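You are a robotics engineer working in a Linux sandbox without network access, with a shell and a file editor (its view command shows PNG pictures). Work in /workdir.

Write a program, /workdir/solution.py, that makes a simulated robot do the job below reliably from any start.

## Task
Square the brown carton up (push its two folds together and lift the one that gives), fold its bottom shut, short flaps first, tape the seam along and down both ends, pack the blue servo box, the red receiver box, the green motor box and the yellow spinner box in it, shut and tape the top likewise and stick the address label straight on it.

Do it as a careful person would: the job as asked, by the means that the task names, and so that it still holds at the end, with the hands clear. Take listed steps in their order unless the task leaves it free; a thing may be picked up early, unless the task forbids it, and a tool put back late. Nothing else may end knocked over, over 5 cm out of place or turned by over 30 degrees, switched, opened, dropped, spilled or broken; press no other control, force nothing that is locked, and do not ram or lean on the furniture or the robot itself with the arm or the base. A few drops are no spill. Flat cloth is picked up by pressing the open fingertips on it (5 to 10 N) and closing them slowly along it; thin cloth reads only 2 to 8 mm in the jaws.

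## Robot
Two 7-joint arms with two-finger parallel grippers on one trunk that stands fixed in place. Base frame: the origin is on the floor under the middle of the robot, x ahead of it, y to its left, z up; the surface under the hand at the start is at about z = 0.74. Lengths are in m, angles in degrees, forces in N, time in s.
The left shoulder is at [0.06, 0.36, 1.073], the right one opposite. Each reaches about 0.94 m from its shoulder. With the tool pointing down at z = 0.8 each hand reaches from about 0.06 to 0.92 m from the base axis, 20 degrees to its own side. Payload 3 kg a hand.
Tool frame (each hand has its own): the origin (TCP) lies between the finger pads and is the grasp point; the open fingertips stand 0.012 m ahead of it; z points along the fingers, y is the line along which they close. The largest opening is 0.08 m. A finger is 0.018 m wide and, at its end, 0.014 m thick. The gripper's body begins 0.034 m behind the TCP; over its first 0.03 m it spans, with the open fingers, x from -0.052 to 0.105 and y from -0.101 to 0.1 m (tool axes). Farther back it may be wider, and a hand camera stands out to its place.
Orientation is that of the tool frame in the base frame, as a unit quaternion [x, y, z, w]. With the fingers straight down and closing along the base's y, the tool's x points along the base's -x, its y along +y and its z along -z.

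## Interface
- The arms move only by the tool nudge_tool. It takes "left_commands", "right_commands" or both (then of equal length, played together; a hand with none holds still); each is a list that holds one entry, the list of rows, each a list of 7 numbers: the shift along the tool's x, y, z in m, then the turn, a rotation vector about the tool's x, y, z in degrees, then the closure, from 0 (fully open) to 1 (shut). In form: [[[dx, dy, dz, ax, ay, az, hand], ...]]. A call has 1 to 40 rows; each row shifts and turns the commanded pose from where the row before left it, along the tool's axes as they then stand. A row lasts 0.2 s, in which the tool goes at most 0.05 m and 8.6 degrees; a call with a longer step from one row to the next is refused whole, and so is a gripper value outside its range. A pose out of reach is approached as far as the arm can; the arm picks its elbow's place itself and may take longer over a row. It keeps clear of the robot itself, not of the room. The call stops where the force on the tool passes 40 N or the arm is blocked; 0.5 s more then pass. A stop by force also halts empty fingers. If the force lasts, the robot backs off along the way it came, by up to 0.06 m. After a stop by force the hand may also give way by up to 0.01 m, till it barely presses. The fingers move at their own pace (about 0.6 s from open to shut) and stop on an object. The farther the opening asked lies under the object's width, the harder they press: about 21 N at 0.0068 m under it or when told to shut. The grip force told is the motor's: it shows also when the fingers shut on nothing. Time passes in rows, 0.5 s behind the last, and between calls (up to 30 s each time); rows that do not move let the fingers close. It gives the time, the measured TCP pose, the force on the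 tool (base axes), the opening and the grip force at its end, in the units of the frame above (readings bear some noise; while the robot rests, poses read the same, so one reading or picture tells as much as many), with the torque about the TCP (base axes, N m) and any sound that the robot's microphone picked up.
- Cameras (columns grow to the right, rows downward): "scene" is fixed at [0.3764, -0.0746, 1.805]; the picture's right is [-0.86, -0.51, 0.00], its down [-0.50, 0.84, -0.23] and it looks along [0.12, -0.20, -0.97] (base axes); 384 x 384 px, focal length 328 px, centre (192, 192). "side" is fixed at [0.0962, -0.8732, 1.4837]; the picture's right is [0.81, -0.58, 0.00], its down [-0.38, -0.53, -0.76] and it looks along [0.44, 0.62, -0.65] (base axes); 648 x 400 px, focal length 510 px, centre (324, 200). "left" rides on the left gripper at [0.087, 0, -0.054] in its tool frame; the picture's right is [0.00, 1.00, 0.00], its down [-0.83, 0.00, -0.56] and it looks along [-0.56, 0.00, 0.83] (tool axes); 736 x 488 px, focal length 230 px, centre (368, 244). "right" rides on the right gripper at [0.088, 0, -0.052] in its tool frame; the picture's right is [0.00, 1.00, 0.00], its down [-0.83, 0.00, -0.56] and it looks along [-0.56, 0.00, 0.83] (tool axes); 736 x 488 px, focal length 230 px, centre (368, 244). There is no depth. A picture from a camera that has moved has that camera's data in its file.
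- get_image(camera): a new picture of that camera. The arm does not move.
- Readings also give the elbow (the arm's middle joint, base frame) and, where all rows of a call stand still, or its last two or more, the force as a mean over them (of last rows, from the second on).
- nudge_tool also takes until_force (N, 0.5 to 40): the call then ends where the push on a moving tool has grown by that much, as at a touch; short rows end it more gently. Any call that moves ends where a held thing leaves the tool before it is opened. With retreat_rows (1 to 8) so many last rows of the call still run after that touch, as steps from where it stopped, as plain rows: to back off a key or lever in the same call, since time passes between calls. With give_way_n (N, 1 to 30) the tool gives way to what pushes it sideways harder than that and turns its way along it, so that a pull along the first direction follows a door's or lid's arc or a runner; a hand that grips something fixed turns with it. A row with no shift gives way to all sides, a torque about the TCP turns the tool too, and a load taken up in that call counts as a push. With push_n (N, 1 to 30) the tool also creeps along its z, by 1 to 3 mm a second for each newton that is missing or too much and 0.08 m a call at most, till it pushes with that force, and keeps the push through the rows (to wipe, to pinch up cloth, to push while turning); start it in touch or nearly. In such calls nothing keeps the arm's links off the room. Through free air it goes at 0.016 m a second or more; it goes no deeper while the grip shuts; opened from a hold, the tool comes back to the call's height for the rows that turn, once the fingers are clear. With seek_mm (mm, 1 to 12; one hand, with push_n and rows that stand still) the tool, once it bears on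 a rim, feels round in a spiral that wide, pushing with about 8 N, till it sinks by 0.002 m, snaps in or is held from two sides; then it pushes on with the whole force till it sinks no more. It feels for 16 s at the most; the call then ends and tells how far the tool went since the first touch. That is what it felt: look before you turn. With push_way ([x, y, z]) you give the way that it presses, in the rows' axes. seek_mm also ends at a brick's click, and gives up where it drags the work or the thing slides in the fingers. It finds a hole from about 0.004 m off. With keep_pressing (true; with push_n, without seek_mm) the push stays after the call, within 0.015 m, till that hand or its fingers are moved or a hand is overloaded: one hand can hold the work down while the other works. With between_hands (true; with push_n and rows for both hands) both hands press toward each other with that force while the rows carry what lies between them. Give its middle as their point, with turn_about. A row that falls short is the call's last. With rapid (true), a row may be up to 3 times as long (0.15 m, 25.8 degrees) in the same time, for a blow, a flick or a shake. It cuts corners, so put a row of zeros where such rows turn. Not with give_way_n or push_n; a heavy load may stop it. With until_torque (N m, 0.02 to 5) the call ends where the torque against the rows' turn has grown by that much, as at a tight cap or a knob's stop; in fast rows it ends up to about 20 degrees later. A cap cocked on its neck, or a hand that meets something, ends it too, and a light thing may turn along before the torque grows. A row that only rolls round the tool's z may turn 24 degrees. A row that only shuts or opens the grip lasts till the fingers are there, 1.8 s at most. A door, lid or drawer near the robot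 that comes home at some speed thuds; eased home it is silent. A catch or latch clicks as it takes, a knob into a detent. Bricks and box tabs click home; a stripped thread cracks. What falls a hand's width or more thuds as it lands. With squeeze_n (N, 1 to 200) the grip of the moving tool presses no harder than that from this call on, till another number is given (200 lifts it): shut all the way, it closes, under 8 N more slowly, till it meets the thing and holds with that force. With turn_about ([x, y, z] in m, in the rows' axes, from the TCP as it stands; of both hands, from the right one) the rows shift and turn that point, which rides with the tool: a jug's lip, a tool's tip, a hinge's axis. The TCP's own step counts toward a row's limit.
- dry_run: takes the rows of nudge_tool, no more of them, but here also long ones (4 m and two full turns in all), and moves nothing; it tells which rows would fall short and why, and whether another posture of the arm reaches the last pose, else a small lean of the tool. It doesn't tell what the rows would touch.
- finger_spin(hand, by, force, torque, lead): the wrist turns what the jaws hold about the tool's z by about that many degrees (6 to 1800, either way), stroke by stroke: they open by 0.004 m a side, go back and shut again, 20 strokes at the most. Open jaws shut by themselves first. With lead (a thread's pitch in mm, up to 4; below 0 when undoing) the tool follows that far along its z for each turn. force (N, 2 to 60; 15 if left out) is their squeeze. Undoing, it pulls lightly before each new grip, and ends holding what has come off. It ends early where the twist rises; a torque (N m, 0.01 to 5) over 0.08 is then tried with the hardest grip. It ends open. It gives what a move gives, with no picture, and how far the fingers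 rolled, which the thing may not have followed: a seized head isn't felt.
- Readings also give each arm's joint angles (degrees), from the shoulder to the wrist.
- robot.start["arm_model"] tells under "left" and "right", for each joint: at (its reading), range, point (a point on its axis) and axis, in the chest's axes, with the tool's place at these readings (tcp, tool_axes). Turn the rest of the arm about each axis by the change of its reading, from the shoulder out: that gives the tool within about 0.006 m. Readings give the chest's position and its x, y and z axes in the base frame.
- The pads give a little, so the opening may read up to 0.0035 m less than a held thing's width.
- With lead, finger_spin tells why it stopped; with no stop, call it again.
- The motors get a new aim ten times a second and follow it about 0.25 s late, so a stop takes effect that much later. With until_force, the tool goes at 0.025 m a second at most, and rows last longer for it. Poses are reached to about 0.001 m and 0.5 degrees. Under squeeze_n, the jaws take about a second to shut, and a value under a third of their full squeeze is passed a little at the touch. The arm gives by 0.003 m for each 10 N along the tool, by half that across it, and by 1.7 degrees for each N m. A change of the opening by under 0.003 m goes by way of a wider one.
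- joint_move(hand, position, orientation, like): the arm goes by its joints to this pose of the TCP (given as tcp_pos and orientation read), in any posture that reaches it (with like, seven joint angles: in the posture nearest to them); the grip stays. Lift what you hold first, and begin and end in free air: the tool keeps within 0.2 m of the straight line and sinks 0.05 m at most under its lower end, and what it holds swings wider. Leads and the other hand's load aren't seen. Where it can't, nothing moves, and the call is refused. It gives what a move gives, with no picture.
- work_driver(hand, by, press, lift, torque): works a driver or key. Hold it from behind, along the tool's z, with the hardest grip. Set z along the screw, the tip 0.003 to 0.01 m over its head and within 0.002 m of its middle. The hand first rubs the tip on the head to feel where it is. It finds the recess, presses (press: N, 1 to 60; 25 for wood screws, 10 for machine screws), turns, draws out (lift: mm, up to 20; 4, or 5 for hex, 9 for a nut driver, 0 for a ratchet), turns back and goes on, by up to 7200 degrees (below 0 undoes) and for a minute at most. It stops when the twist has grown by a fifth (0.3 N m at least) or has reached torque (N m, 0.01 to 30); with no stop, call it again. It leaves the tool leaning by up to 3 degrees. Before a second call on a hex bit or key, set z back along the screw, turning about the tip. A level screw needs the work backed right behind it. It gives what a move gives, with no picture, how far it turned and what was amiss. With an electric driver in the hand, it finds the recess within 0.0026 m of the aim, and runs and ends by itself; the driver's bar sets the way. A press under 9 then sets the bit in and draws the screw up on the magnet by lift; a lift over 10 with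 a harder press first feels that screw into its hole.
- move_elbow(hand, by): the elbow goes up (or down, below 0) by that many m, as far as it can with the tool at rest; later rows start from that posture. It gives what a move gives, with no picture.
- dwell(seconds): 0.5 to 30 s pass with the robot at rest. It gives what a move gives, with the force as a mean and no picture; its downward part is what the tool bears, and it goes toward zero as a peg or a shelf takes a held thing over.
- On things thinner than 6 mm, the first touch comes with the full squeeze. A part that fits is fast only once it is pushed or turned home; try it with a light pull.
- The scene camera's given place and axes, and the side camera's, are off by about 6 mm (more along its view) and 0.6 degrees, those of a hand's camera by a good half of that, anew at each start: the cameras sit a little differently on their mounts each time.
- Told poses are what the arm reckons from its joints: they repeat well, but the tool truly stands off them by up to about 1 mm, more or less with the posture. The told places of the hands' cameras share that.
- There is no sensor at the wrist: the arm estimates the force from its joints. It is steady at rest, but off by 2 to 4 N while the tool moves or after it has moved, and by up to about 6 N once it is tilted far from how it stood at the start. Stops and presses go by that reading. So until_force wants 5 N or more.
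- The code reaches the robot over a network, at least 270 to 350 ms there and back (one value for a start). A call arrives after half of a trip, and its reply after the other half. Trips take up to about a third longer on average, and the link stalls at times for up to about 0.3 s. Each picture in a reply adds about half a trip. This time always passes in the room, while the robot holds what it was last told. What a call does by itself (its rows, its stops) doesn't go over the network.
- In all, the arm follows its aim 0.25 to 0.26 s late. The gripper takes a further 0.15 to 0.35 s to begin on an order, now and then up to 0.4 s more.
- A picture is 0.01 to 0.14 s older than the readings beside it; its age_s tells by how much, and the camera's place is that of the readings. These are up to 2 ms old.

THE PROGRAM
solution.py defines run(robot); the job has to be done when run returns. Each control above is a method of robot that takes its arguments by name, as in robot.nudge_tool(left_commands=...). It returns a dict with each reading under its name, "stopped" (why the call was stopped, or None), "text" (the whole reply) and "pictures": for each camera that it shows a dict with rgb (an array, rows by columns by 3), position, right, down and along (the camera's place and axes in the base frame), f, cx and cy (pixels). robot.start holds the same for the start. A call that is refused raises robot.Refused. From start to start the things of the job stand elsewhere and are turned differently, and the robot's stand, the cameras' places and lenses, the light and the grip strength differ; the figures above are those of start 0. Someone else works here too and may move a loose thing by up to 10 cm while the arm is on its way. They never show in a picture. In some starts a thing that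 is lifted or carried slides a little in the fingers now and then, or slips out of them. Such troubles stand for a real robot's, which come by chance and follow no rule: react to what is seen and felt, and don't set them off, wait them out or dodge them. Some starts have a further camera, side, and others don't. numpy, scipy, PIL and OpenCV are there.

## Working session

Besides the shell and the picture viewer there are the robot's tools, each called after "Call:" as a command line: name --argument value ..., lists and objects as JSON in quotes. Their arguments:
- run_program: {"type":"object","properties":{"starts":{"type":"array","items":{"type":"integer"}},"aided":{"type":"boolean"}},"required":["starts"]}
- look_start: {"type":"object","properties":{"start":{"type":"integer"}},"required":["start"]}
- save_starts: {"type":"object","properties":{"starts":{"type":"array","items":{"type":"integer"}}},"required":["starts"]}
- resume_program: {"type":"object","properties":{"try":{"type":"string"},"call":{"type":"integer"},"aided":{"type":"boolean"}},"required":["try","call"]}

Start 0 reads:
clock: 0.0
left_tcp_pos: [0.5821, 0.0394, 1.0331]
left_orientation: [-0.001, 1.0, 0.0, 0.0]
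left_contact_force: [0.0, 0.0, 0.0]
left_ft_torque: [0.0, 0.0, 0.0]
left_width: 0.08
left_grasp_force: 0.1
left_joint angles: [26.8, 13.1, 5.1, 107.2, -1.3, 59.8, 32.5]
left_elbow: [0.192, 0.285, 1.3621]
right_tcp_pos: [0.4615, -0.4636, 1.0691]
right_orientation: [0.0, 1.0, 0.0, 0.0]
right_contact_force: [0.0, 0.0, 0.0]
right_ft_torque: [0.0, 0.0, 0.0]
right_width: 0.08
right_grasp_force: 0.0
right_joint angles: [-14.4, -23.0, -0.1, 142.9, 0.0, 60.1, -14.4]
right_elbow: [0.014, -0.348, 1.3959]
chest position: [0.0, 0.0001, 1.0732]
chest axes: [[1.0, 0.0004, 0.0], [-0.0004, 1.0, 0.0], [0.0, 0.0, 1.0]]
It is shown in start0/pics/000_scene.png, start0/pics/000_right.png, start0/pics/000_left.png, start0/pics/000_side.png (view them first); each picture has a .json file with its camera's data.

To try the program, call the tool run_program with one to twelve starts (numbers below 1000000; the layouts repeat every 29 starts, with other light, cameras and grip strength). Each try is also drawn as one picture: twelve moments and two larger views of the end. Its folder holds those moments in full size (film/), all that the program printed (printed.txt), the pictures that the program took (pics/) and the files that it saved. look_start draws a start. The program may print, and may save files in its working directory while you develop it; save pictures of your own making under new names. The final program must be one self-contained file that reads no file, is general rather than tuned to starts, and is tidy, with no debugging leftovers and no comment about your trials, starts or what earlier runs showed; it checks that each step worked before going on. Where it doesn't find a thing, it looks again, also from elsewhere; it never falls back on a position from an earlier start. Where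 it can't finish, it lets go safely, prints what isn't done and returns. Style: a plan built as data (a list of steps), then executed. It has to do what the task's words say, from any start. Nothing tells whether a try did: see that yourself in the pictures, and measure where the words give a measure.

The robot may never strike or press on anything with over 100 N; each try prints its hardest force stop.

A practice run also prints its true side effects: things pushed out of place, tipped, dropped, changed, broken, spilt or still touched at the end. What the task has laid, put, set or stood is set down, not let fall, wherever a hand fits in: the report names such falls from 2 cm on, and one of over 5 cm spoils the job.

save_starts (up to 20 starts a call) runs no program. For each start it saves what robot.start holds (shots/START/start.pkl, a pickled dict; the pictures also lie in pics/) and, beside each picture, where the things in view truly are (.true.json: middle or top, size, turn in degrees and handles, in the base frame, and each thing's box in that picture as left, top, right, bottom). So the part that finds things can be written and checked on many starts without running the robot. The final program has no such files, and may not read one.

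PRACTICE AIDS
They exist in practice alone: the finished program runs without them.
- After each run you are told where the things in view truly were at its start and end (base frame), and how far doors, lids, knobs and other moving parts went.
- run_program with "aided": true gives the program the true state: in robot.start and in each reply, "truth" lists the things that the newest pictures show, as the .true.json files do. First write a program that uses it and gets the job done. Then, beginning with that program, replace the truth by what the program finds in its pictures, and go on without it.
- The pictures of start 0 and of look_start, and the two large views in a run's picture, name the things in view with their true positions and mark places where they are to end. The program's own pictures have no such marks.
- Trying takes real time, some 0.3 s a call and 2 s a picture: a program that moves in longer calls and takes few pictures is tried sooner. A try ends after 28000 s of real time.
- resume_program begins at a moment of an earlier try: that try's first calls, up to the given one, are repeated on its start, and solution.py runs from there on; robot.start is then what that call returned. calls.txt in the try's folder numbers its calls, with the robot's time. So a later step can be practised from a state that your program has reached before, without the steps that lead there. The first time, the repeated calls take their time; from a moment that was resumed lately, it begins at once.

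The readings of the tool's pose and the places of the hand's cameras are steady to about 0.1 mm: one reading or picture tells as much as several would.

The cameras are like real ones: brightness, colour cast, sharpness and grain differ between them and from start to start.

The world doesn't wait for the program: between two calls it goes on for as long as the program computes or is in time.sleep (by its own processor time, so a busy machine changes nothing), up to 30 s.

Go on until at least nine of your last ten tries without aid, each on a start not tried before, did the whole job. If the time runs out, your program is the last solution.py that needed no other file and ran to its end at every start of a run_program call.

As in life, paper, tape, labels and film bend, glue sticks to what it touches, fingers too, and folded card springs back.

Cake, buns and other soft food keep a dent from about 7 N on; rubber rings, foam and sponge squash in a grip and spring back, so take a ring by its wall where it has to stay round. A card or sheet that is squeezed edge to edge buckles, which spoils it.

```bash
cd /workdir; ls -laR . | head -60; nproc; free -g; python3 -V; for f in start0/pics/*.json; do echo $f; cat $f; echo; done
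```

```text
.:
total 16
drwxr-xr-x  4 agent agent 4096 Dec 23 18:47 .
drwxr-xr-x 22 root  root  4096 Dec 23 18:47 ..
drwxr-xr-x  2 agent agent 4096 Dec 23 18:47 pics
drwxr-xr-x  3 agent agent 4096 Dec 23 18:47 start0

./pics:
total 8
drwxr-xr-x 2 agent agent 4096 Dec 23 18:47 .
drwxr-xr-x 4 agent agent 4096 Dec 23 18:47 ..

./start0:
total 12
drwxr-xr-x 3 agent agent 4096 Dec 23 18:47 .
drwxr-xr-x 4 agent agent 4096 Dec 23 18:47 ..
drwxr-xr-x 2 agent agent 4096 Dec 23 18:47 pics

./start0/pics:
total 1500
drwxr-xr-x 2 agent agent   4096 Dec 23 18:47 .
drwxr-xr-x 3 agent agent   4096 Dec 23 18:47 ..
-rw-r--r-- 1 agent agent    193 Jan  1  1970 000_left.json
-rw-r--r-- 1 agent agent 403959 Jan  1  1970 000_left.png
-rw-r--r-- 1 agent agent    197 Jan  1  1970 000_right.json
-rw-r--r-- 1 agent agent 430378 Jan  1  1970 000_right.png
-rw-r--r-- 1 agent agent    197 Jan  1  1970 000_scene.json
-rw-r--r-- 1 agent agent 240524 Jan  1  1970 000_scene.png
-rw-r--r-- 1 agent agent    199 Jan  1  1970 000_side.json
-rw-r--r-- 1 agent agent 426486 Jan  1  1970 000_side.png
2
               total        used        free      shared  buff/cache   available
Mem:               3           0           3           0           0           3
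Swap:              0           0           0
Python 3.13.15
start0/pics/000_left.json
{"position": [0.4952, 0.0392, 1.0858], "right": [-0.001, 1.0, -0.001], "down": [0.828, 0.0013, 0.5607], "along": [0.5607, -0.0002, -0.828], "f": 229.6, "cx": 368.0, "cy": 244.0, "age_s": 0.042}
start0/pics/000_right.json
{"position": [0.3738, -0.4633, 1.1207], "right": [0.0003, 1.0, -0.0011], "down": [0.8275, 0.0003, 0.5614], "along": [0.5614, -0.0011, -0.8275], "f": 229.6, "cx": 368.0, "cy": 244.0, "age_s": 0.042}
start0/pics/000_scene.json
{"position": [0.3764, -0.0746, 1.805], "right": [-0.859, -0.5119, 0.0], "down": [-0.4979, 0.8356, -0.2322], "along": [0.1189, -0.1995, -0.9727], "f": 328.2, "cx": 192.0, "cy": 192.0, "age_s": 0.02}
start0/pics/000_side.json
{"position": [0.0962, -0.8732, 1.4837], "right": [0.8116, -0.5842, 0.0], "down": [-0.3805, -0.5287, -0.7588], "along": [0.4433, 0.6158, -0.6514], "f": 510.1, "cx": 324.0, "cy": 200.0, "age_s": 0.033}
```

View /workdir/start0/pics/000_scene.png

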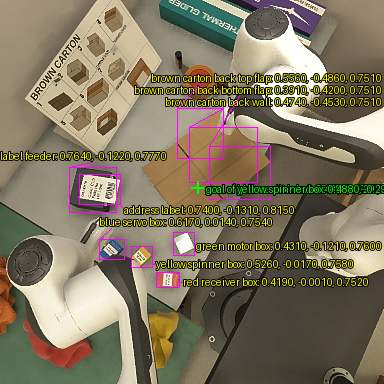

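View /workdir/start0/pics/000_right.png

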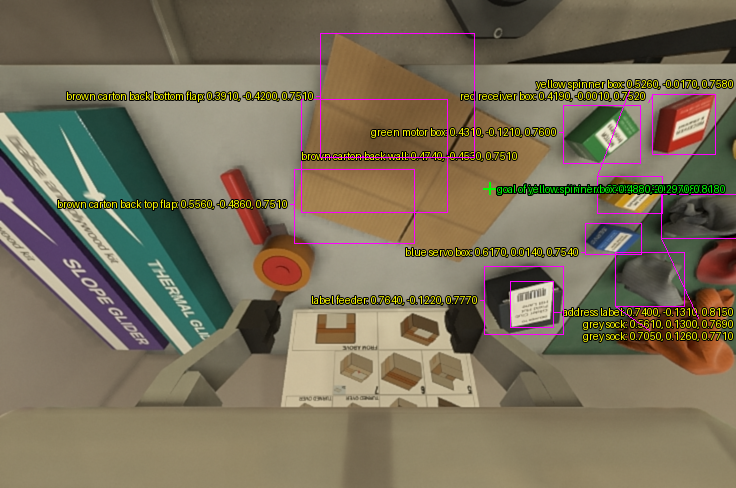

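View /workdir/start0/pics/000_left.png

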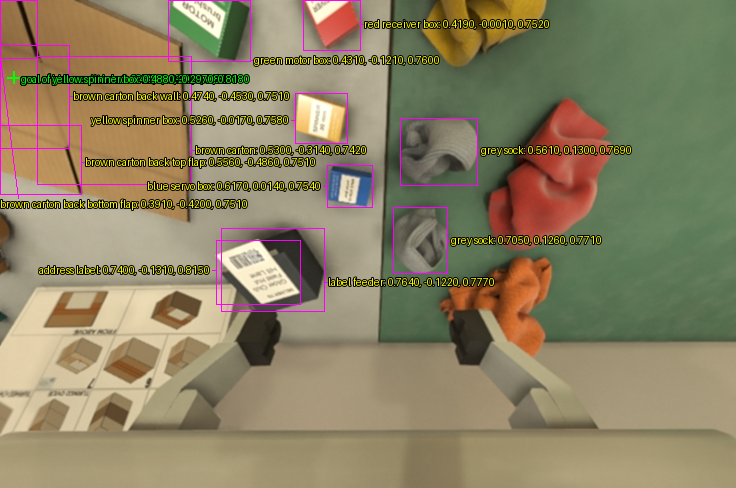

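View /workdir/start0/pics/000_side.png

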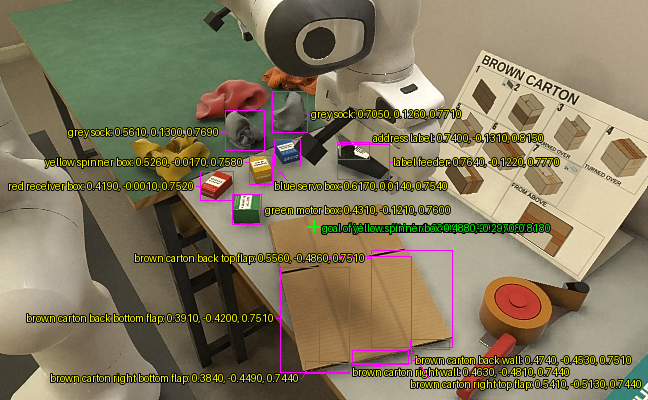

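Call:
save_starts --starts '[0,1,2,3,4,5,6,7,8,9,10,11,12,13,14,15,16,17,18,19]'

```text
shots/0: start.pkl, pics/000_scene.true.json, pics/000_right.true.json, pics/000_left.true.json, pics/000_side.true.json
shots/1: start.pkl, pics/000_scene.true.json, pics/000_right.true.json, pics/000_left.true.json, pics/000_side.true.json
shots/2: start.pkl, pics/000_scene.true.json, pics/000_right.true.json, pics/000_left.true.json, pics/000_side.true.json
shots/3: start.pkl, pics/000_scene.true.json, pics/000_right.true.json, pics/000_left.true.json, pics/000_side.true.json
shots/4: start.pkl, pics/000_scene.true.json, pics/000_right.true.json, pics/000_left.true.json, pics/000_side.true.json
shots/5: start.pkl, pics/000_scene.true.json, pics/000_right.true.json, pics/000_left.true.json, pics/000_side.true.json
shots/6: start.pkl, pics/000_scene.true.json, pics/000_right.true.json, pics/000_left.true.json, pics/000_side.true.json
shots/7: start.pkl, pics/000_scene.true.json, pics/000_right.true.json, pics/000_left.true.json, pics/000_side.true.json
shots/8: start.pkl, pics/000_scene.true.json, pics/000_right.true.json, pics/000_left.true.json, pics/000_side.true.json
shots/9: start.pkl, pics/000_scene.true.json, pics/000_right.true.json, pics/000_left.true.json, pics/000_side.true.json
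shots/10: start.pkl, pics/000_scene.true.json, pics/000_right.true.json, pics/000_left.true.json, pics/000_side.true.json
shots/11: start.pkl, pics/000_scene.true.json, pics/000_right.true.json, pics/000_left.true.json, pics/000_side.true.json
shots/12: start.pkl, pics/000_scene.true.json, pics/000_right.true.json, pics/000_left.true.json, pics/000_side.true.json
shots/13: start.pkl, pics/000_scene.true.json, pics/000_right.true.json, pics/000_left.true.json, pics/000_side.true.json
shots/14: start.pkl, pics/000_scene.true.json, pics/000_right.true.json, pics/000_left.true.json, pics/000_side.true.json
shots/15: start.pkl, pics/000_scene.true.json, pics/000_right.true.json, pics/000_left.true.json, pics/000_side.true.json
shots/16: start.pkl, pics/000_scene.true.json, pics/000_right.true.json, pics/000_left.true.json, pics/000_side.true.json
shots/17: start.pkl, pics/000_scene.true.json, pics/000_right.true.json, pics/000_left.true.json, pics/000_side.true.json
shots/18: start.pkl, pics/000_scene.true.json, pics/000_right.true.json, pics/000_left.true.json, pics/000_side.true.json
shots/19: start.pkl, pics/000_scene.true.json, pics/000_right.true.json, pics/000_left.true.json, pics/000_side.true.json
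```

Call:
save_starts --starts '[20,21,22,23,24,25,26,27,28]'

```text
shots/20: start.pkl, pics/000_scene.true.json, pics/000_right.true.json, pics/000_left.true.json, pics/000_side.true.json
shots/21: start.pkl, pics/000_scene.true.json, pics/000_right.true.json, pics/000_left.true.json, pics/000_side.true.json
shots/22: start.pkl, pics/000_scene.true.json, pics/000_right.true.json, pics/000_left.true.json, pics/000_side.true.json
shots/23: start.pkl, pics/000_scene.true.json, pics/000_right.true.json, pics/000_left.true.json, pics/000_side.true.json
shots/24: start.pkl, pics/000_scene.true.json, pics/000_right.true.json, pics/000_left.true.json, pics/000_side.true.json
shots/25: start.pkl, pics/000_scene.true.json, pics/000_right.true.json, pics/000_left.true.json, pics/000_side.true.json
shots/26: start.pkl, pics/000_scene.true.json, pics/000_right.true.json, pics/000_left.true.json, pics/000_side.true.json
shots/27: start.pkl, pics/000_scene.true.json, pics/000_right.true.json, pics/000_left.true.json, pics/000_side.true.json
shots/28: start.pkl, pics/000_scene.true.json, pics/000_right.true.json, pics/000_left.true.json, pics/000_side.true.json
```

```bash
cd /workdir; ls -R shots/0 shots/1; for f in shots/0/pics/*.true.json; do echo $f; cat $f; echo; done; python3 -c "
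import pickle
d=pickle.load(open('shots/0/start.pkl','rb'))
for k,v in d.items():
    if k!='pictures': print(k, ':', v)
"
```

```text
shots/0:
pics
start.pkl

shots/0/pics:
000_left.json
000_left.png
000_left.true.json
000_right.json
000_right.png
000_right.true.json
000_scene.json
000_scene.png
000_scene.true.json
000_side.json
000_side.png
000_side.true.json

shots/1:
pics
start.pkl

shots/1/pics:
000_left.json
000_left.png
000_left.true.json
000_right.json
000_right.png
000_right.true.json
000_scene.json
000_scene.png
000_scene.true.json
000_side.json
000_side.png
000_side.true.json
shots/0/pics/000_left.true.json
{"time_s": 0.0, "things": [{"name": "brown carton", "centre": [0.53, -0.314, 0.742], "size": [0.21, 0.101, 0.004], "yaw": -112.0, "tilt": 0, "foot_top_z": [0.74, 0.743], "box": [37, 56, 191, 184]}, {"name": "blue servo box", "centre": [0.617, 0.014, 0.754], "size": [0.045, 0.06, 0.028], "yaw": -11.0, "tilt": 0, "foot_top_z": [0.74, 0.768], "box": [327, 165, 372, 207]}, {"name": "brown carton inside", "top": [0.488, -0.297, 0.818], "size": [0.198, 0.138], "yaw": -112.0}, {"name": "red receiver box", "centre": [0.419, -0.001, 0.752], "size": [0.042, 0.065, 0.024], "yaw": -63.0, "tilt": 0, "foot_top_z": [0.74, 0.764], "box": [303, 0, 360, 50]}, {"name": "green motor box", "centre": [0.431, -0.121, 0.76], "size": [0.048, 0.055, 0.04], "yaw": -125.0, "tilt": 0, "foot_top_z": [0.74, 0.78], "box": [168, 0, 250, 61]}, {"name": "yellow spinner box", "centre": [0.526, -0.017, 0.758], "size": [0.04, 0.055, 0.036], "yaw": 164.0, "tilt": 0, "foot_top_z": [0.74, 0.776], "box": [295, 93, 347, 143]}, {"name": "address label", "centre": [0.74, -0.131, 0.815], "size": [0.076, 0.114, 0.0], "yaw": -69.0, "tilt": 0, "foot_top_z": [0.814, 0.816], "box": [216, 240, 300, 304]}, {"name":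 "grey sock", "centre": [0.561, 0.13, 0.769], "corners": [[0.531, 0.168, 0.758], [0.535, 0.095, 0.745], [0.61, 0.112, 0.752], [0.585, 0.178, 0.748]], "top_z": 0.832, "own_corners": [[0.535, 0.095, 0.745], [0.59, 0.147, 0.749], [0.548, 0.166, 0.75], [0.593, 0.171, 0.75]], "lies_open": 0.21, "neck": [0.559, 0.091, 0.775], "box": [400, 118, 477, 185]}, {"name": "grey sock", "centre": [0.705, 0.126, 0.771], "corners": [[0.677, 0.094, 0.753], [0.733, 0.093, 0.771], [0.739, 0.18, 0.744], [0.657, 0.148, 0.754]], "top_z": 0.835, "own_corners": [[0.659, 0.146, 0.743], [0.695, 0.106, 0.754], [0.713, 0.134, 0.741], [0.73, 0.181, 0.742]], "lies_open": 0.22, "neck": [0.713, 0.139, 0.83], "box": [393, 207, 447, 273]}, {"name": "brown carton back wall", "centre": [0.474, -0.453, 0.751], "moves": "turns", "axis": [-0.93, 0.37, 0.0], "pivot": [0.435, -0.55, 0.749], "now": 178.0, "shut_open": [90.0, 0.0], "box": [0, 45, 69, 148]}, {"name": "brown carton right wall", "centre": [0.463, -0.481, 0.744], "moves": "turns", "axis": [-0.93, 0.37, 0.0], "pivot": [0.491, -0.411, 0.743], "now": 2.0, "shut_open": [90.0, 0.0]}, {"name": "brown carton back bottom flap", "centre": [0.391, -0.42, 0.751], "handles": [[0.351, -0.44, 0.751]], "moves": "turns", "axis": [-0.37, -0.93, 0.0], "pivot": [0.427, -0.434, 0.751], "now": 0.0, "shut_open": [90.0, 0.0], "box": [0, 0, 37, 58]}, {"name": "brown carton back top flap", "centre": [0.556, -0.486, 0.751], "handles": [[0.584, -0.497, 0.751]], "moves": "turns", "axis": [0.37, 0.93, 0.0], "pivot": [0.521, -0.472, 0.751], "now": 0.0, "shut_open": [90.0, 0.0], "box": [0, 125, 81, 194]}, {"name": "brown carton right bottom flap", "centre": [0.384, -0.449, 0.744], "handles": [[0.365, -0.416, 0.744]], "moves": "turns", "axis": [0.37, 0.93, -0.03], "pivot": [0.419, -0.463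, 0.744], "now": -0.0, "shut_open": [90.0, 0.0]}, {"name": "brown carton right top flap", "centre": [0.541, -0.513, 0.744], "handles": [[0.569, -0.524, 0.744]], "moves": "turns", "axis": [-0.37, -0.93, 0.03], "pivot": [0.506, -0.498, 0.744], "now": -0.0, "shut_open": [90.0, 0.0]}, {"name": "label feeder", "centre": [0.764, -0.122, 0.777], "size": [0.12, 0.118, 0.075], "yaw": -69.0, "tilt": 0, "foot_top_z": [0.74, 0.815], "box": [221, 228, 324, 311]}]}
shots/0/pics/000_right.true.json
{"time_s": 0.0, "things": [{"name": "brown carton", "centre": [0.53, -0.314, 0.742], "size": [0.21, 0.101, 0.004], "yaw": -112.0, "tilt": 0, "foot_top_z": [0.74, 0.743]}, {"name": "blue servo box", "centre": [0.617, 0.014, 0.754], "size": [0.045, 0.06, 0.028], "yaw": -11.0, "tilt": 0, "foot_top_z": [0.74, 0.768], "box": [585, 223, 641, 254]}, {"name": "brown carton inside", "top": [0.488, -0.297, 0.818], "size": [0.198, 0.138], "yaw": -112.0}, {"name": "red receiver box", "centre": [0.419, -0.001, 0.752], "size": [0.042, 0.065, 0.024], "yaw": -63.0, "tilt": 0, "foot_top_z": [0.74, 0.764], "box": [652, 94, 715, 154]}, {"name": "green motor box", "centre": [0.431, -0.121, 0.76], "size": [0.048, 0.055, 0.04], "yaw": -125.0, "tilt": 0, "foot_top_z": [0.74, 0.78], "box": [563, 105, 640, 163]}, {"name": "yellow spinner box", "centre": [0.526, -0.017, 0.758], "size": [0.04, 0.055, 0.036], "yaw": 164.0, "tilt": 0, "foot_top_z": [0.74, 0.776], "box": [597, 176, 662, 213]}, {"name": "address label", "centre": [0.74, -0.131, 0.815], "size": [0.076, 0.114, 0.0], "yaw": -69.0, "tilt": 0, "foot_top_z": [0.814, 0.816], "box": [510, 281, 553, 327]}, {"name": "grey sock", "centre": [0.561, 0.13, 0.769], "corners": [[0.531, 0.168, 0.758], [0.535, 0.095, 0.745], [0.61, 0.112, 0.752], [0.585, 0.178, 0.748]], "top_z":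 0.832, "own_corners": [[0.535, 0.095, 0.745], [0.59, 0.147, 0.749], [0.548, 0.166, 0.75], [0.593, 0.171, 0.75]], "lies_open": 0.21, "neck": [0.559, 0.091, 0.775], "box": [661, 194, 736, 238]}, {"name": "grey sock", "centre": [0.705, 0.126, 0.771], "corners": [[0.677, 0.094, 0.753], [0.733, 0.093, 0.771], [0.739, 0.18, 0.744], [0.657, 0.148, 0.754]], "top_z": 0.835, "own_corners": [[0.659, 0.146, 0.743], [0.695, 0.106, 0.754], [0.713, 0.134, 0.741], [0.73, 0.181, 0.742]], "lies_open": 0.22, "neck": [0.713, 0.139, 0.83], "box": [615, 252, 684, 306]}, {"name": "brown carton back wall", "centre": [0.474, -0.453, 0.751], "moves": "turns", "axis": [-0.93, 0.37, 0.0], "pivot": [0.435, -0.55, 0.749], "now": 178.0, "shut_open": [90.0, 0.0], "box": [301, 99, 447, 212]}, {"name": "brown carton right wall", "centre": [0.463, -0.481, 0.744], "moves": "turns", "axis": [-0.93, 0.37, 0.0], "pivot": [0.491, -0.411, 0.743], "now": 2.0, "shut_open": [90.0, 0.0]}, {"name": "brown carton back bottom flap", "centre": [0.391, -0.42, 0.751], "handles": [[0.351, -0.44, 0.751]], "moves": "turns", "axis": [-0.37, -0.93, 0.0], "pivot": [0.427, -0.434, 0.751], "now": 0.0, "shut_open": [90.0, 0.0], "box": [320, 33, 474, 157]}, {"name": "brown carton back top flap", "centre": [0.556, -0.486, 0.751], "handles": [[0.584, -0.497, 0.751]], "moves": "turns", "axis": [0.37, 0.93, 0.0], "pivot": [0.521, -0.472, 0.751], "now": 0.0, "shut_open": [90.0, 0.0], "box": [294, 169, 414, 243]}, {"name": "brown carton right bottom flap", "centre": [0.384, -0.449, 0.744], "handles": [[0.365, -0.416, 0.744]], "moves": "turns", "axis": [0.37, 0.93, -0.03], "pivot": [0.419, -0.463, 0.744], "now": -0.0, "shut_open": [90.0, 0.0]}, {"name": "brown carton right top flap", "centre": [0.541, -0.513, 0.744], "handles": [[0.569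, -0.524, 0.744]], "moves": "turns", "axis": [-0.37, -0.93, 0.03], "pivot": [0.506, -0.498, 0.744], "now": -0.0, "shut_open": [90.0, 0.0]}, {"name": "label feeder", "centre": [0.764, -0.122, 0.777], "size": [0.12, 0.118, 0.075], "yaw": -69.0, "tilt": 0, "foot_top_z": [0.74, 0.815], "box": [484, 266, 563, 334]}]}
shots/0/pics/000_scene.true.json
{"time_s": 0.0, "things": [{"name": "brown carton", "centre": [0.53, -0.314, 0.742], "size": [0.21, 0.101, 0.004], "yaw": -112.0, "tilt": 0, "foot_top_z": [0.74, 0.743]}, {"name": "blue servo box", "centre": [0.617, 0.014, 0.754], "size": [0.045, 0.06, 0.028], "yaw": -11.0, "tilt": 0, "foot_top_z": [0.74, 0.768], "box": [99, 239, 124, 259]}, {"name": "brown carton inside", "top": [0.488, -0.297, 0.818], "size": [0.198, 0.138], "yaw": -112.0}, {"name": "red receiver box", "centre": [0.419, -0.001, 0.752], "size": [0.042, 0.065, 0.024], "yaw": -63.0, "tilt": 0, "foot_top_z": [0.74, 0.764], "box": [156, 272, 179, 287]}, {"name": "green motor box", "centre": [0.431, -0.121, 0.76], "size": [0.048, 0.055, 0.04], "yaw": -125.0, "tilt": 0, "foot_top_z": [0.74, 0.78], "box": [173, 232, 194, 255]}, {"name": "yellow spinner box", "centre": [0.526, -0.017, 0.758], "size": [0.04, 0.055, 0.036], "yaw": 164.0, "tilt": 0, "foot_top_z": [0.74, 0.776], "box": [131, 246, 152, 267]}, {"name": "address label", "centre": [0.74, -0.131, 0.815], "size": [0.076, 0.114, 0.0], "yaw": -69.0, "tilt": 0, "foot_top_z": [0.814, 0.816], "box": [79, 174, 120, 204]}, {"name": "grey sock", "centre": [0.561, 0.13, 0.769], "corners": [[0.531, 0.168, 0.758], [0.535, 0.095, 0.745], [0.61, 0.112, 0.752], [0.585, 0.178, 0.748]], "top_z": 0.832, "own_corners": [[0.535, 0.095, 0.745], [0.59, 0.147, 0.749], [0.548, 0.166, 0.75], [0.593, 0.171, 0.75]], "lies_open": 0.21, "neck":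 [0.559, 0.091, 0.775]}, {"name": "grey sock", "centre": [0.705, 0.126, 0.771], "corners": [[0.677, 0.094, 0.753], [0.733, 0.093, 0.771], [0.739, 0.18, 0.744], [0.657, 0.148, 0.754]], "top_z": 0.835, "own_corners": [[0.659, 0.146, 0.743], [0.695, 0.106, 0.754], [0.713, 0.134, 0.741], [0.73, 0.181, 0.742]], "lies_open": 0.22, "neck": [0.713, 0.139, 0.83]}, {"name": "brown carton back wall", "centre": [0.474, -0.453, 0.751], "moves": "turns", "axis": [-0.93, 0.37, 0.0], "pivot": [0.435, -0.55, 0.749], "now": 178.0, "shut_open": [90.0, 0.0], "box": [189, 127, 257, 182]}, {"name": "brown carton right wall", "centre": [0.463, -0.481, 0.744], "moves": "turns", "axis": [-0.93, 0.37, 0.0], "pivot": [0.491, -0.411, 0.743], "now": 2.0, "shut_open": [90.0, 0.0]}, {"name": "brown carton back bottom flap", "centre": [0.391, -0.42, 0.751], "handles": [[0.351, -0.44, 0.751]], "moves": "turns", "axis": [-0.37, -0.93, 0.0], "pivot": [0.427, -0.434, 0.751], "now": 0.0, "shut_open": [90.0, 0.0], "box": [209, 146, 270, 199]}, {"name": "brown carton back top flap", "centre": [0.556, -0.486, 0.751], "handles": [[0.584, -0.497, 0.751]], "moves": "turns", "axis": [0.37, 0.93, 0.0], "pivot": [0.521, -0.472, 0.751], "now": 0.0, "shut_open": [90.0, 0.0], "box": [177, 108, 223, 158]}, {"name": "brown carton right bottom flap", "centre": [0.384, -0.449, 0.744], "handles": [[0.365, -0.416, 0.744]], "moves": "turns", "axis": [0.37, 0.93, -0.03], "pivot": [0.419, -0.463, 0.744], "now": -0.0, "shut_open": [90.0, 0.0]}, {"name": "brown carton right top flap", "centre": [0.541, -0.513, 0.744], "handles": [[0.569, -0.524, 0.744]], "moves": "turns", "axis": [-0.37, -0.93, 0.03], "pivot": [0.506, -0.498, 0.744], "now": -0.0, "shut_open": [90.0, 0.0]}, {"name": "label feeder", "centre": [0.764, -0.122, 0.777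], "size": [0.12, 0.118, 0.075], "yaw": -69.0, "tilt": 0, "foot_top_z": [0.74, 0.815], "box": [69, 167, 116, 212]}]}
shots/0/pics/000_side.true.json
{"time_s": 0.0, "things": [{"name": "brown carton", "centre": [0.53, -0.314, 0.742], "size": [0.21, 0.101, 0.004], "yaw": -112.0, "tilt": 0, "foot_top_z": [0.74, 0.743]}, {"name": "blue servo box", "centre": [0.617, 0.014, 0.754], "size": [0.045, 0.06, 0.028], "yaw": -11.0, "tilt": 0, "foot_top_z": [0.74, 0.768], "box": [274, 139, 300, 165]}, {"name": "brown carton inside", "top": [0.488, -0.297, 0.818], "size": [0.198, 0.138], "yaw": -112.0}, {"name": "red receiver box", "centre": [0.419, -0.001, 0.752], "size": [0.042, 0.065, 0.024], "yaw": -63.0, "tilt": 0, "foot_top_z": [0.74, 0.764], "box": [200, 171, 233, 200]}, {"name": "green motor box", "centre": [0.431, -0.121, 0.76], "size": [0.048, 0.055, 0.04], "yaw": -125.0, "tilt": 0, "foot_top_z": [0.74, 0.78], "box": [232, 194, 261, 224]}, {"name": "yellow spinner box", "centre": [0.526, -0.017, 0.758], "size": [0.04, 0.055, 0.036], "yaw": 164.0, "tilt": 0, "foot_top_z": [0.74, 0.776], "box": [249, 155, 272, 184]}, {"name": "address label", "centre": [0.74, -0.131, 0.815], "size": [0.076, 0.114, 0.0], "yaw": -69.0, "tilt": 0, "foot_top_z": [0.814, 0.816], "box": [337, 142, 369, 159]}, {"name": "grey sock", "centre": [0.561, 0.13, 0.769], "corners": [[0.531, 0.168, 0.758], [0.535, 0.095, 0.745], [0.61, 0.112, 0.752], [0.585, 0.178, 0.748]], "top_z": 0.832, "own_corners": [[0.535, 0.095, 0.745], [0.59, 0.147, 0.749], [0.548, 0.166, 0.75], [0.593, 0.171, 0.75]], "lies_open": 0.21, "neck": [0.559, 0.091, 0.775], "box": [225, 110, 264, 150]}, {"name": "grey sock", "centre": [0.705, 0.126, 0.771], "corners": [[0.677, 0.094, 0.753], [0.733, 0.093, 0.771], [0.739, 0.18, 0.744], [0.657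, 0.148, 0.754]], "top_z": 0.835, "own_corners": [[0.659, 0.146, 0.743], [0.695, 0.106, 0.754], [0.713, 0.134, 0.741], [0.73, 0.181, 0.742]], "lies_open": 0.22, "neck": [0.713, 0.139, 0.83], "box": [272, 91, 307, 132]}, {"name": "brown carton back wall", "centre": [0.474, -0.453, 0.751], "moves": "turns", "axis": [-0.93, 0.37, 0.0], "pivot": [0.435, -0.55, 0.749], "now": 178.0, "shut_open": [90.0, 0.0], "box": [319, 256, 411, 363]}, {"name": "brown carton right wall", "centre": [0.463, -0.481, 0.744], "moves": "turns", "axis": [-0.93, 0.37, 0.0], "pivot": [0.491, -0.411, 0.743], "now": 2.0, "shut_open": [90.0, 0.0], "box": [352, 350, 408, 364]}, {"name": "brown carton back bottom flap", "centre": [0.391, -0.42, 0.751], "handles": [[0.351, -0.44, 0.751]], "moves": "turns", "axis": [-0.37, -0.93, 0.0], "pivot": [0.427, -0.434, 0.751], "now": 0.0, "shut_open": [90.0, 0.0], "box": [280, 267, 349, 372]}, {"name": "brown carton back top flap", "centre": [0.556, -0.486, 0.751], "handles": [[0.584, -0.497, 0.751]], "moves": "turns", "axis": [0.37, 0.93, 0.0], "pivot": [0.521, -0.472, 0.751], "now": 0.0, "shut_open": [90.0, 0.0], "box": [371, 250, 452, 347]}, {"name": "brown carton right bottom flap", "centre": [0.384, -0.449, 0.744], "handles": [[0.365, -0.416, 0.744]], "moves": "turns", "axis": [0.37, 0.93, -0.03], "pivot": [0.419, -0.463, 0.744], "now": -0.0, "shut_open": [90.0, 0.0], "box": [305, 361, 349, 373]}, {"name": "brown carton right top flap", "centre": [0.541, -0.513, 0.744], "handles": [[0.569, -0.524, 0.744]], "moves": "turns", "axis": [-0.37, -0.93, 0.03], "pivot": [0.506, -0.498, 0.744], "now": -0.0, "shut_open": [90.0, 0.0], "box": [410, 339, 449, 349]}, {"name": "label feeder", "centre": [0.764, -0.122, 0.777], "size": [0.12, 0.118, 0.075], "yaw": -69.0, "tilt":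 0, "foot_top_z": [0.74, 0.815], "box": [337, 144, 389, 179]}]}
stopped : None
text : clock: 0.0
left_tcp_pos: [0.5821, 0.0394, 1.0331]
left_orientation: [-0.001, 1.0, 0.0, 0.0]
left_contact_force: [0.0, 0.0, 0.0]
left_ft_torque: [0.0, 0.0, 0.0]
left_width: 0.08
left_grasp_force: 0.1
left_joint angles: [26.8, 13.1, 5.1, 107.2, -1.3, 59.8, 32.5]
left_elbow: [0.192, 0.285, 1.3621]
right_tcp_pos: [0.4615, -0.4636, 1.0691]
right_orientation: [0.0, 1.0, 0.0, 0.0]
right_contact_force: [0.0, 0.0, 0.0]
right_ft_torque: [0.0, 0.0, 0.0]
right_width: 0.08
right_grasp_force: 0.0
right_joint angles: [-14.4, -23.0, -0.1, 142.9, 0.0, 60.1, -14.4]
right_elbow: [0.014, -0.348, 1.3959]
chest position: [0.0, 0.0001, 1.0732]
chest axes: [[1.0, 0.0004, 0.0], [-0.0004, 1.0, 0.0], [0.0, 0.0, 1.0]]
clock : 0.0
left_tcp_pos : [0.5821, 0.0394, 1.0331]
left_orientation : [-0.001, 1.0, 0.0, 0.0]
left_contact_force : [0.0, 0.0, 0.0]
left_ft_torque : [0.0, 0.0, 0.0]
left_width : 0.08
left_grasp_force : 0.1
left_joint angles : [26.8, 13.1, 5.1, 107.2, -1.3, 59.8, 32.5]
left_elbow : [0.192, 0.285, 1.3621]
right_tcp_pos : [0.4615, -0.4636, 1.0691]
right_orientation : [0.0, 1.0, 0.0, 0.0]
right_contact_force : [0.0, 0.0, 0.0]
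right_ft_torque : [0.0, 0.0, 0.0]
right_width : 0.08
right_grasp_force : 0.0
right_joint angles : [-14.4, -23.0, -0.1, 142.9, 0.0, 60.1, -14.4]
right_elbow : [0.014, -0.348, 1.3959]
chest position : [0.0, 0.0001, 1.0732]
chest axes : [[1.0, 0.0004, 0.0], [-0.0004, 1.0, 0.0], [0.0, 0.0, 1.0]]
arm_model : {'left': {'at': [26.77, 13.05, 5.14, 107.23, -1.33, 59.79, 32.49], 'range': [[-164.0, 164.0], [-99.0, 99.0], [-164.0, 164.0], [6.0, 174.0], [-164.0, 164.0], [-33.0, 179.0], [-209.0, 119.0]], 'point': [[0.06, 0.36, 0.0], [0.06, 0.36, 0.0], [0.1237, 0.3279, 0.3078], [0.1919, 0.2852, 0.2893], [0.5079, 0.0865, 0.1672], [0.5079, 0.0865, 0.1672], [0.5822, 0.0393, 0.0602]], 'axis': [[0.0, 0.0, -1.0], [0.4503, 0.8929, 0.0], [-0.2017, 0.1017, -0.9742], [0.5265, 0.85, -0.0202], [-0.7291, 0.4636, 0.5035], [0.5365, 0.8439, -0.0001], [0.0003, 0.0, 1.0]], 'slides': [False, False, False, False, False, False, False], 'tcp': [0.5821, 0.0393, -0.0398], 'tool_axes': [[-1.0, -0.0008, 0.0003], [-0.0008, 1.0, 0.0], [-0.0003, 0.0, -1.0]]}, 'right': {'at': [-14.35, -22.97, -0.13, 142.89, -0.05, 60.07, -14.42], 'range': [[-164.0, 164.0], [-99.0, 99.0], [-164.0, 164.0], [6.0, 174.0], [-164.0, 164.0], [-33.0, 179.0], [-209.0, 119.0]], 'point': [[0.06, -0.36, 0.0], [0.06, -0.36, 0.0], [-0.0595, -0.3294, 0.2909], [0.0141, -0.3484, 0.3231], [0.3762, -0.4418, 0.2031], [0.3762, -0.4418, 0.2031], [0.4614, -0.4637, 0.0961]], 'axis': [[0.0, 0.0, 1.0], [0.2479, 0.9688, 0.0], [-0.3781, 0.0967, 0.9207], [0.2499, 0.9683, 0.0009], [0.8393, -0.2161, -0.4988], [0.2495, 0.9684, 0.0002], [0.0002, 0.0001, -1.0]], 'slides': [False, False, False, False, False, False, False], 'tcp': [0.4615, -0.4637, -0.0039], 'tool_axes': [[-1.0, 0.0005, -0.0002], [0.0005, 1.0, 0.0001], [0.0002, 0.0001, -1.0]]}}
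```

```bash
cd /workdir; python3 -c "
from PIL import Image
import os
for c in ['side','right','scene','left']:
    im=Image.open(f'shots/0/pics/000_{c}.png'); im=im.resize((im.width*2,im.height*2),Image.LANCZOS); im.save(f'/tmp/v_{c}.png')
ims=[Image.open(f'shots/{i}/pics/000_scene.png') for i in range(29)]
for k in range(2):
    W=Image.new('RGB',(384*5,384*3))
    for i,im in enumerate(ims[k*15:k*15+15]): W.paste(im,((i%5)*384,(i//5)*384))
    W.save(f'/tmp/scenes{k}.png')
"
```

```text
(no output)
```

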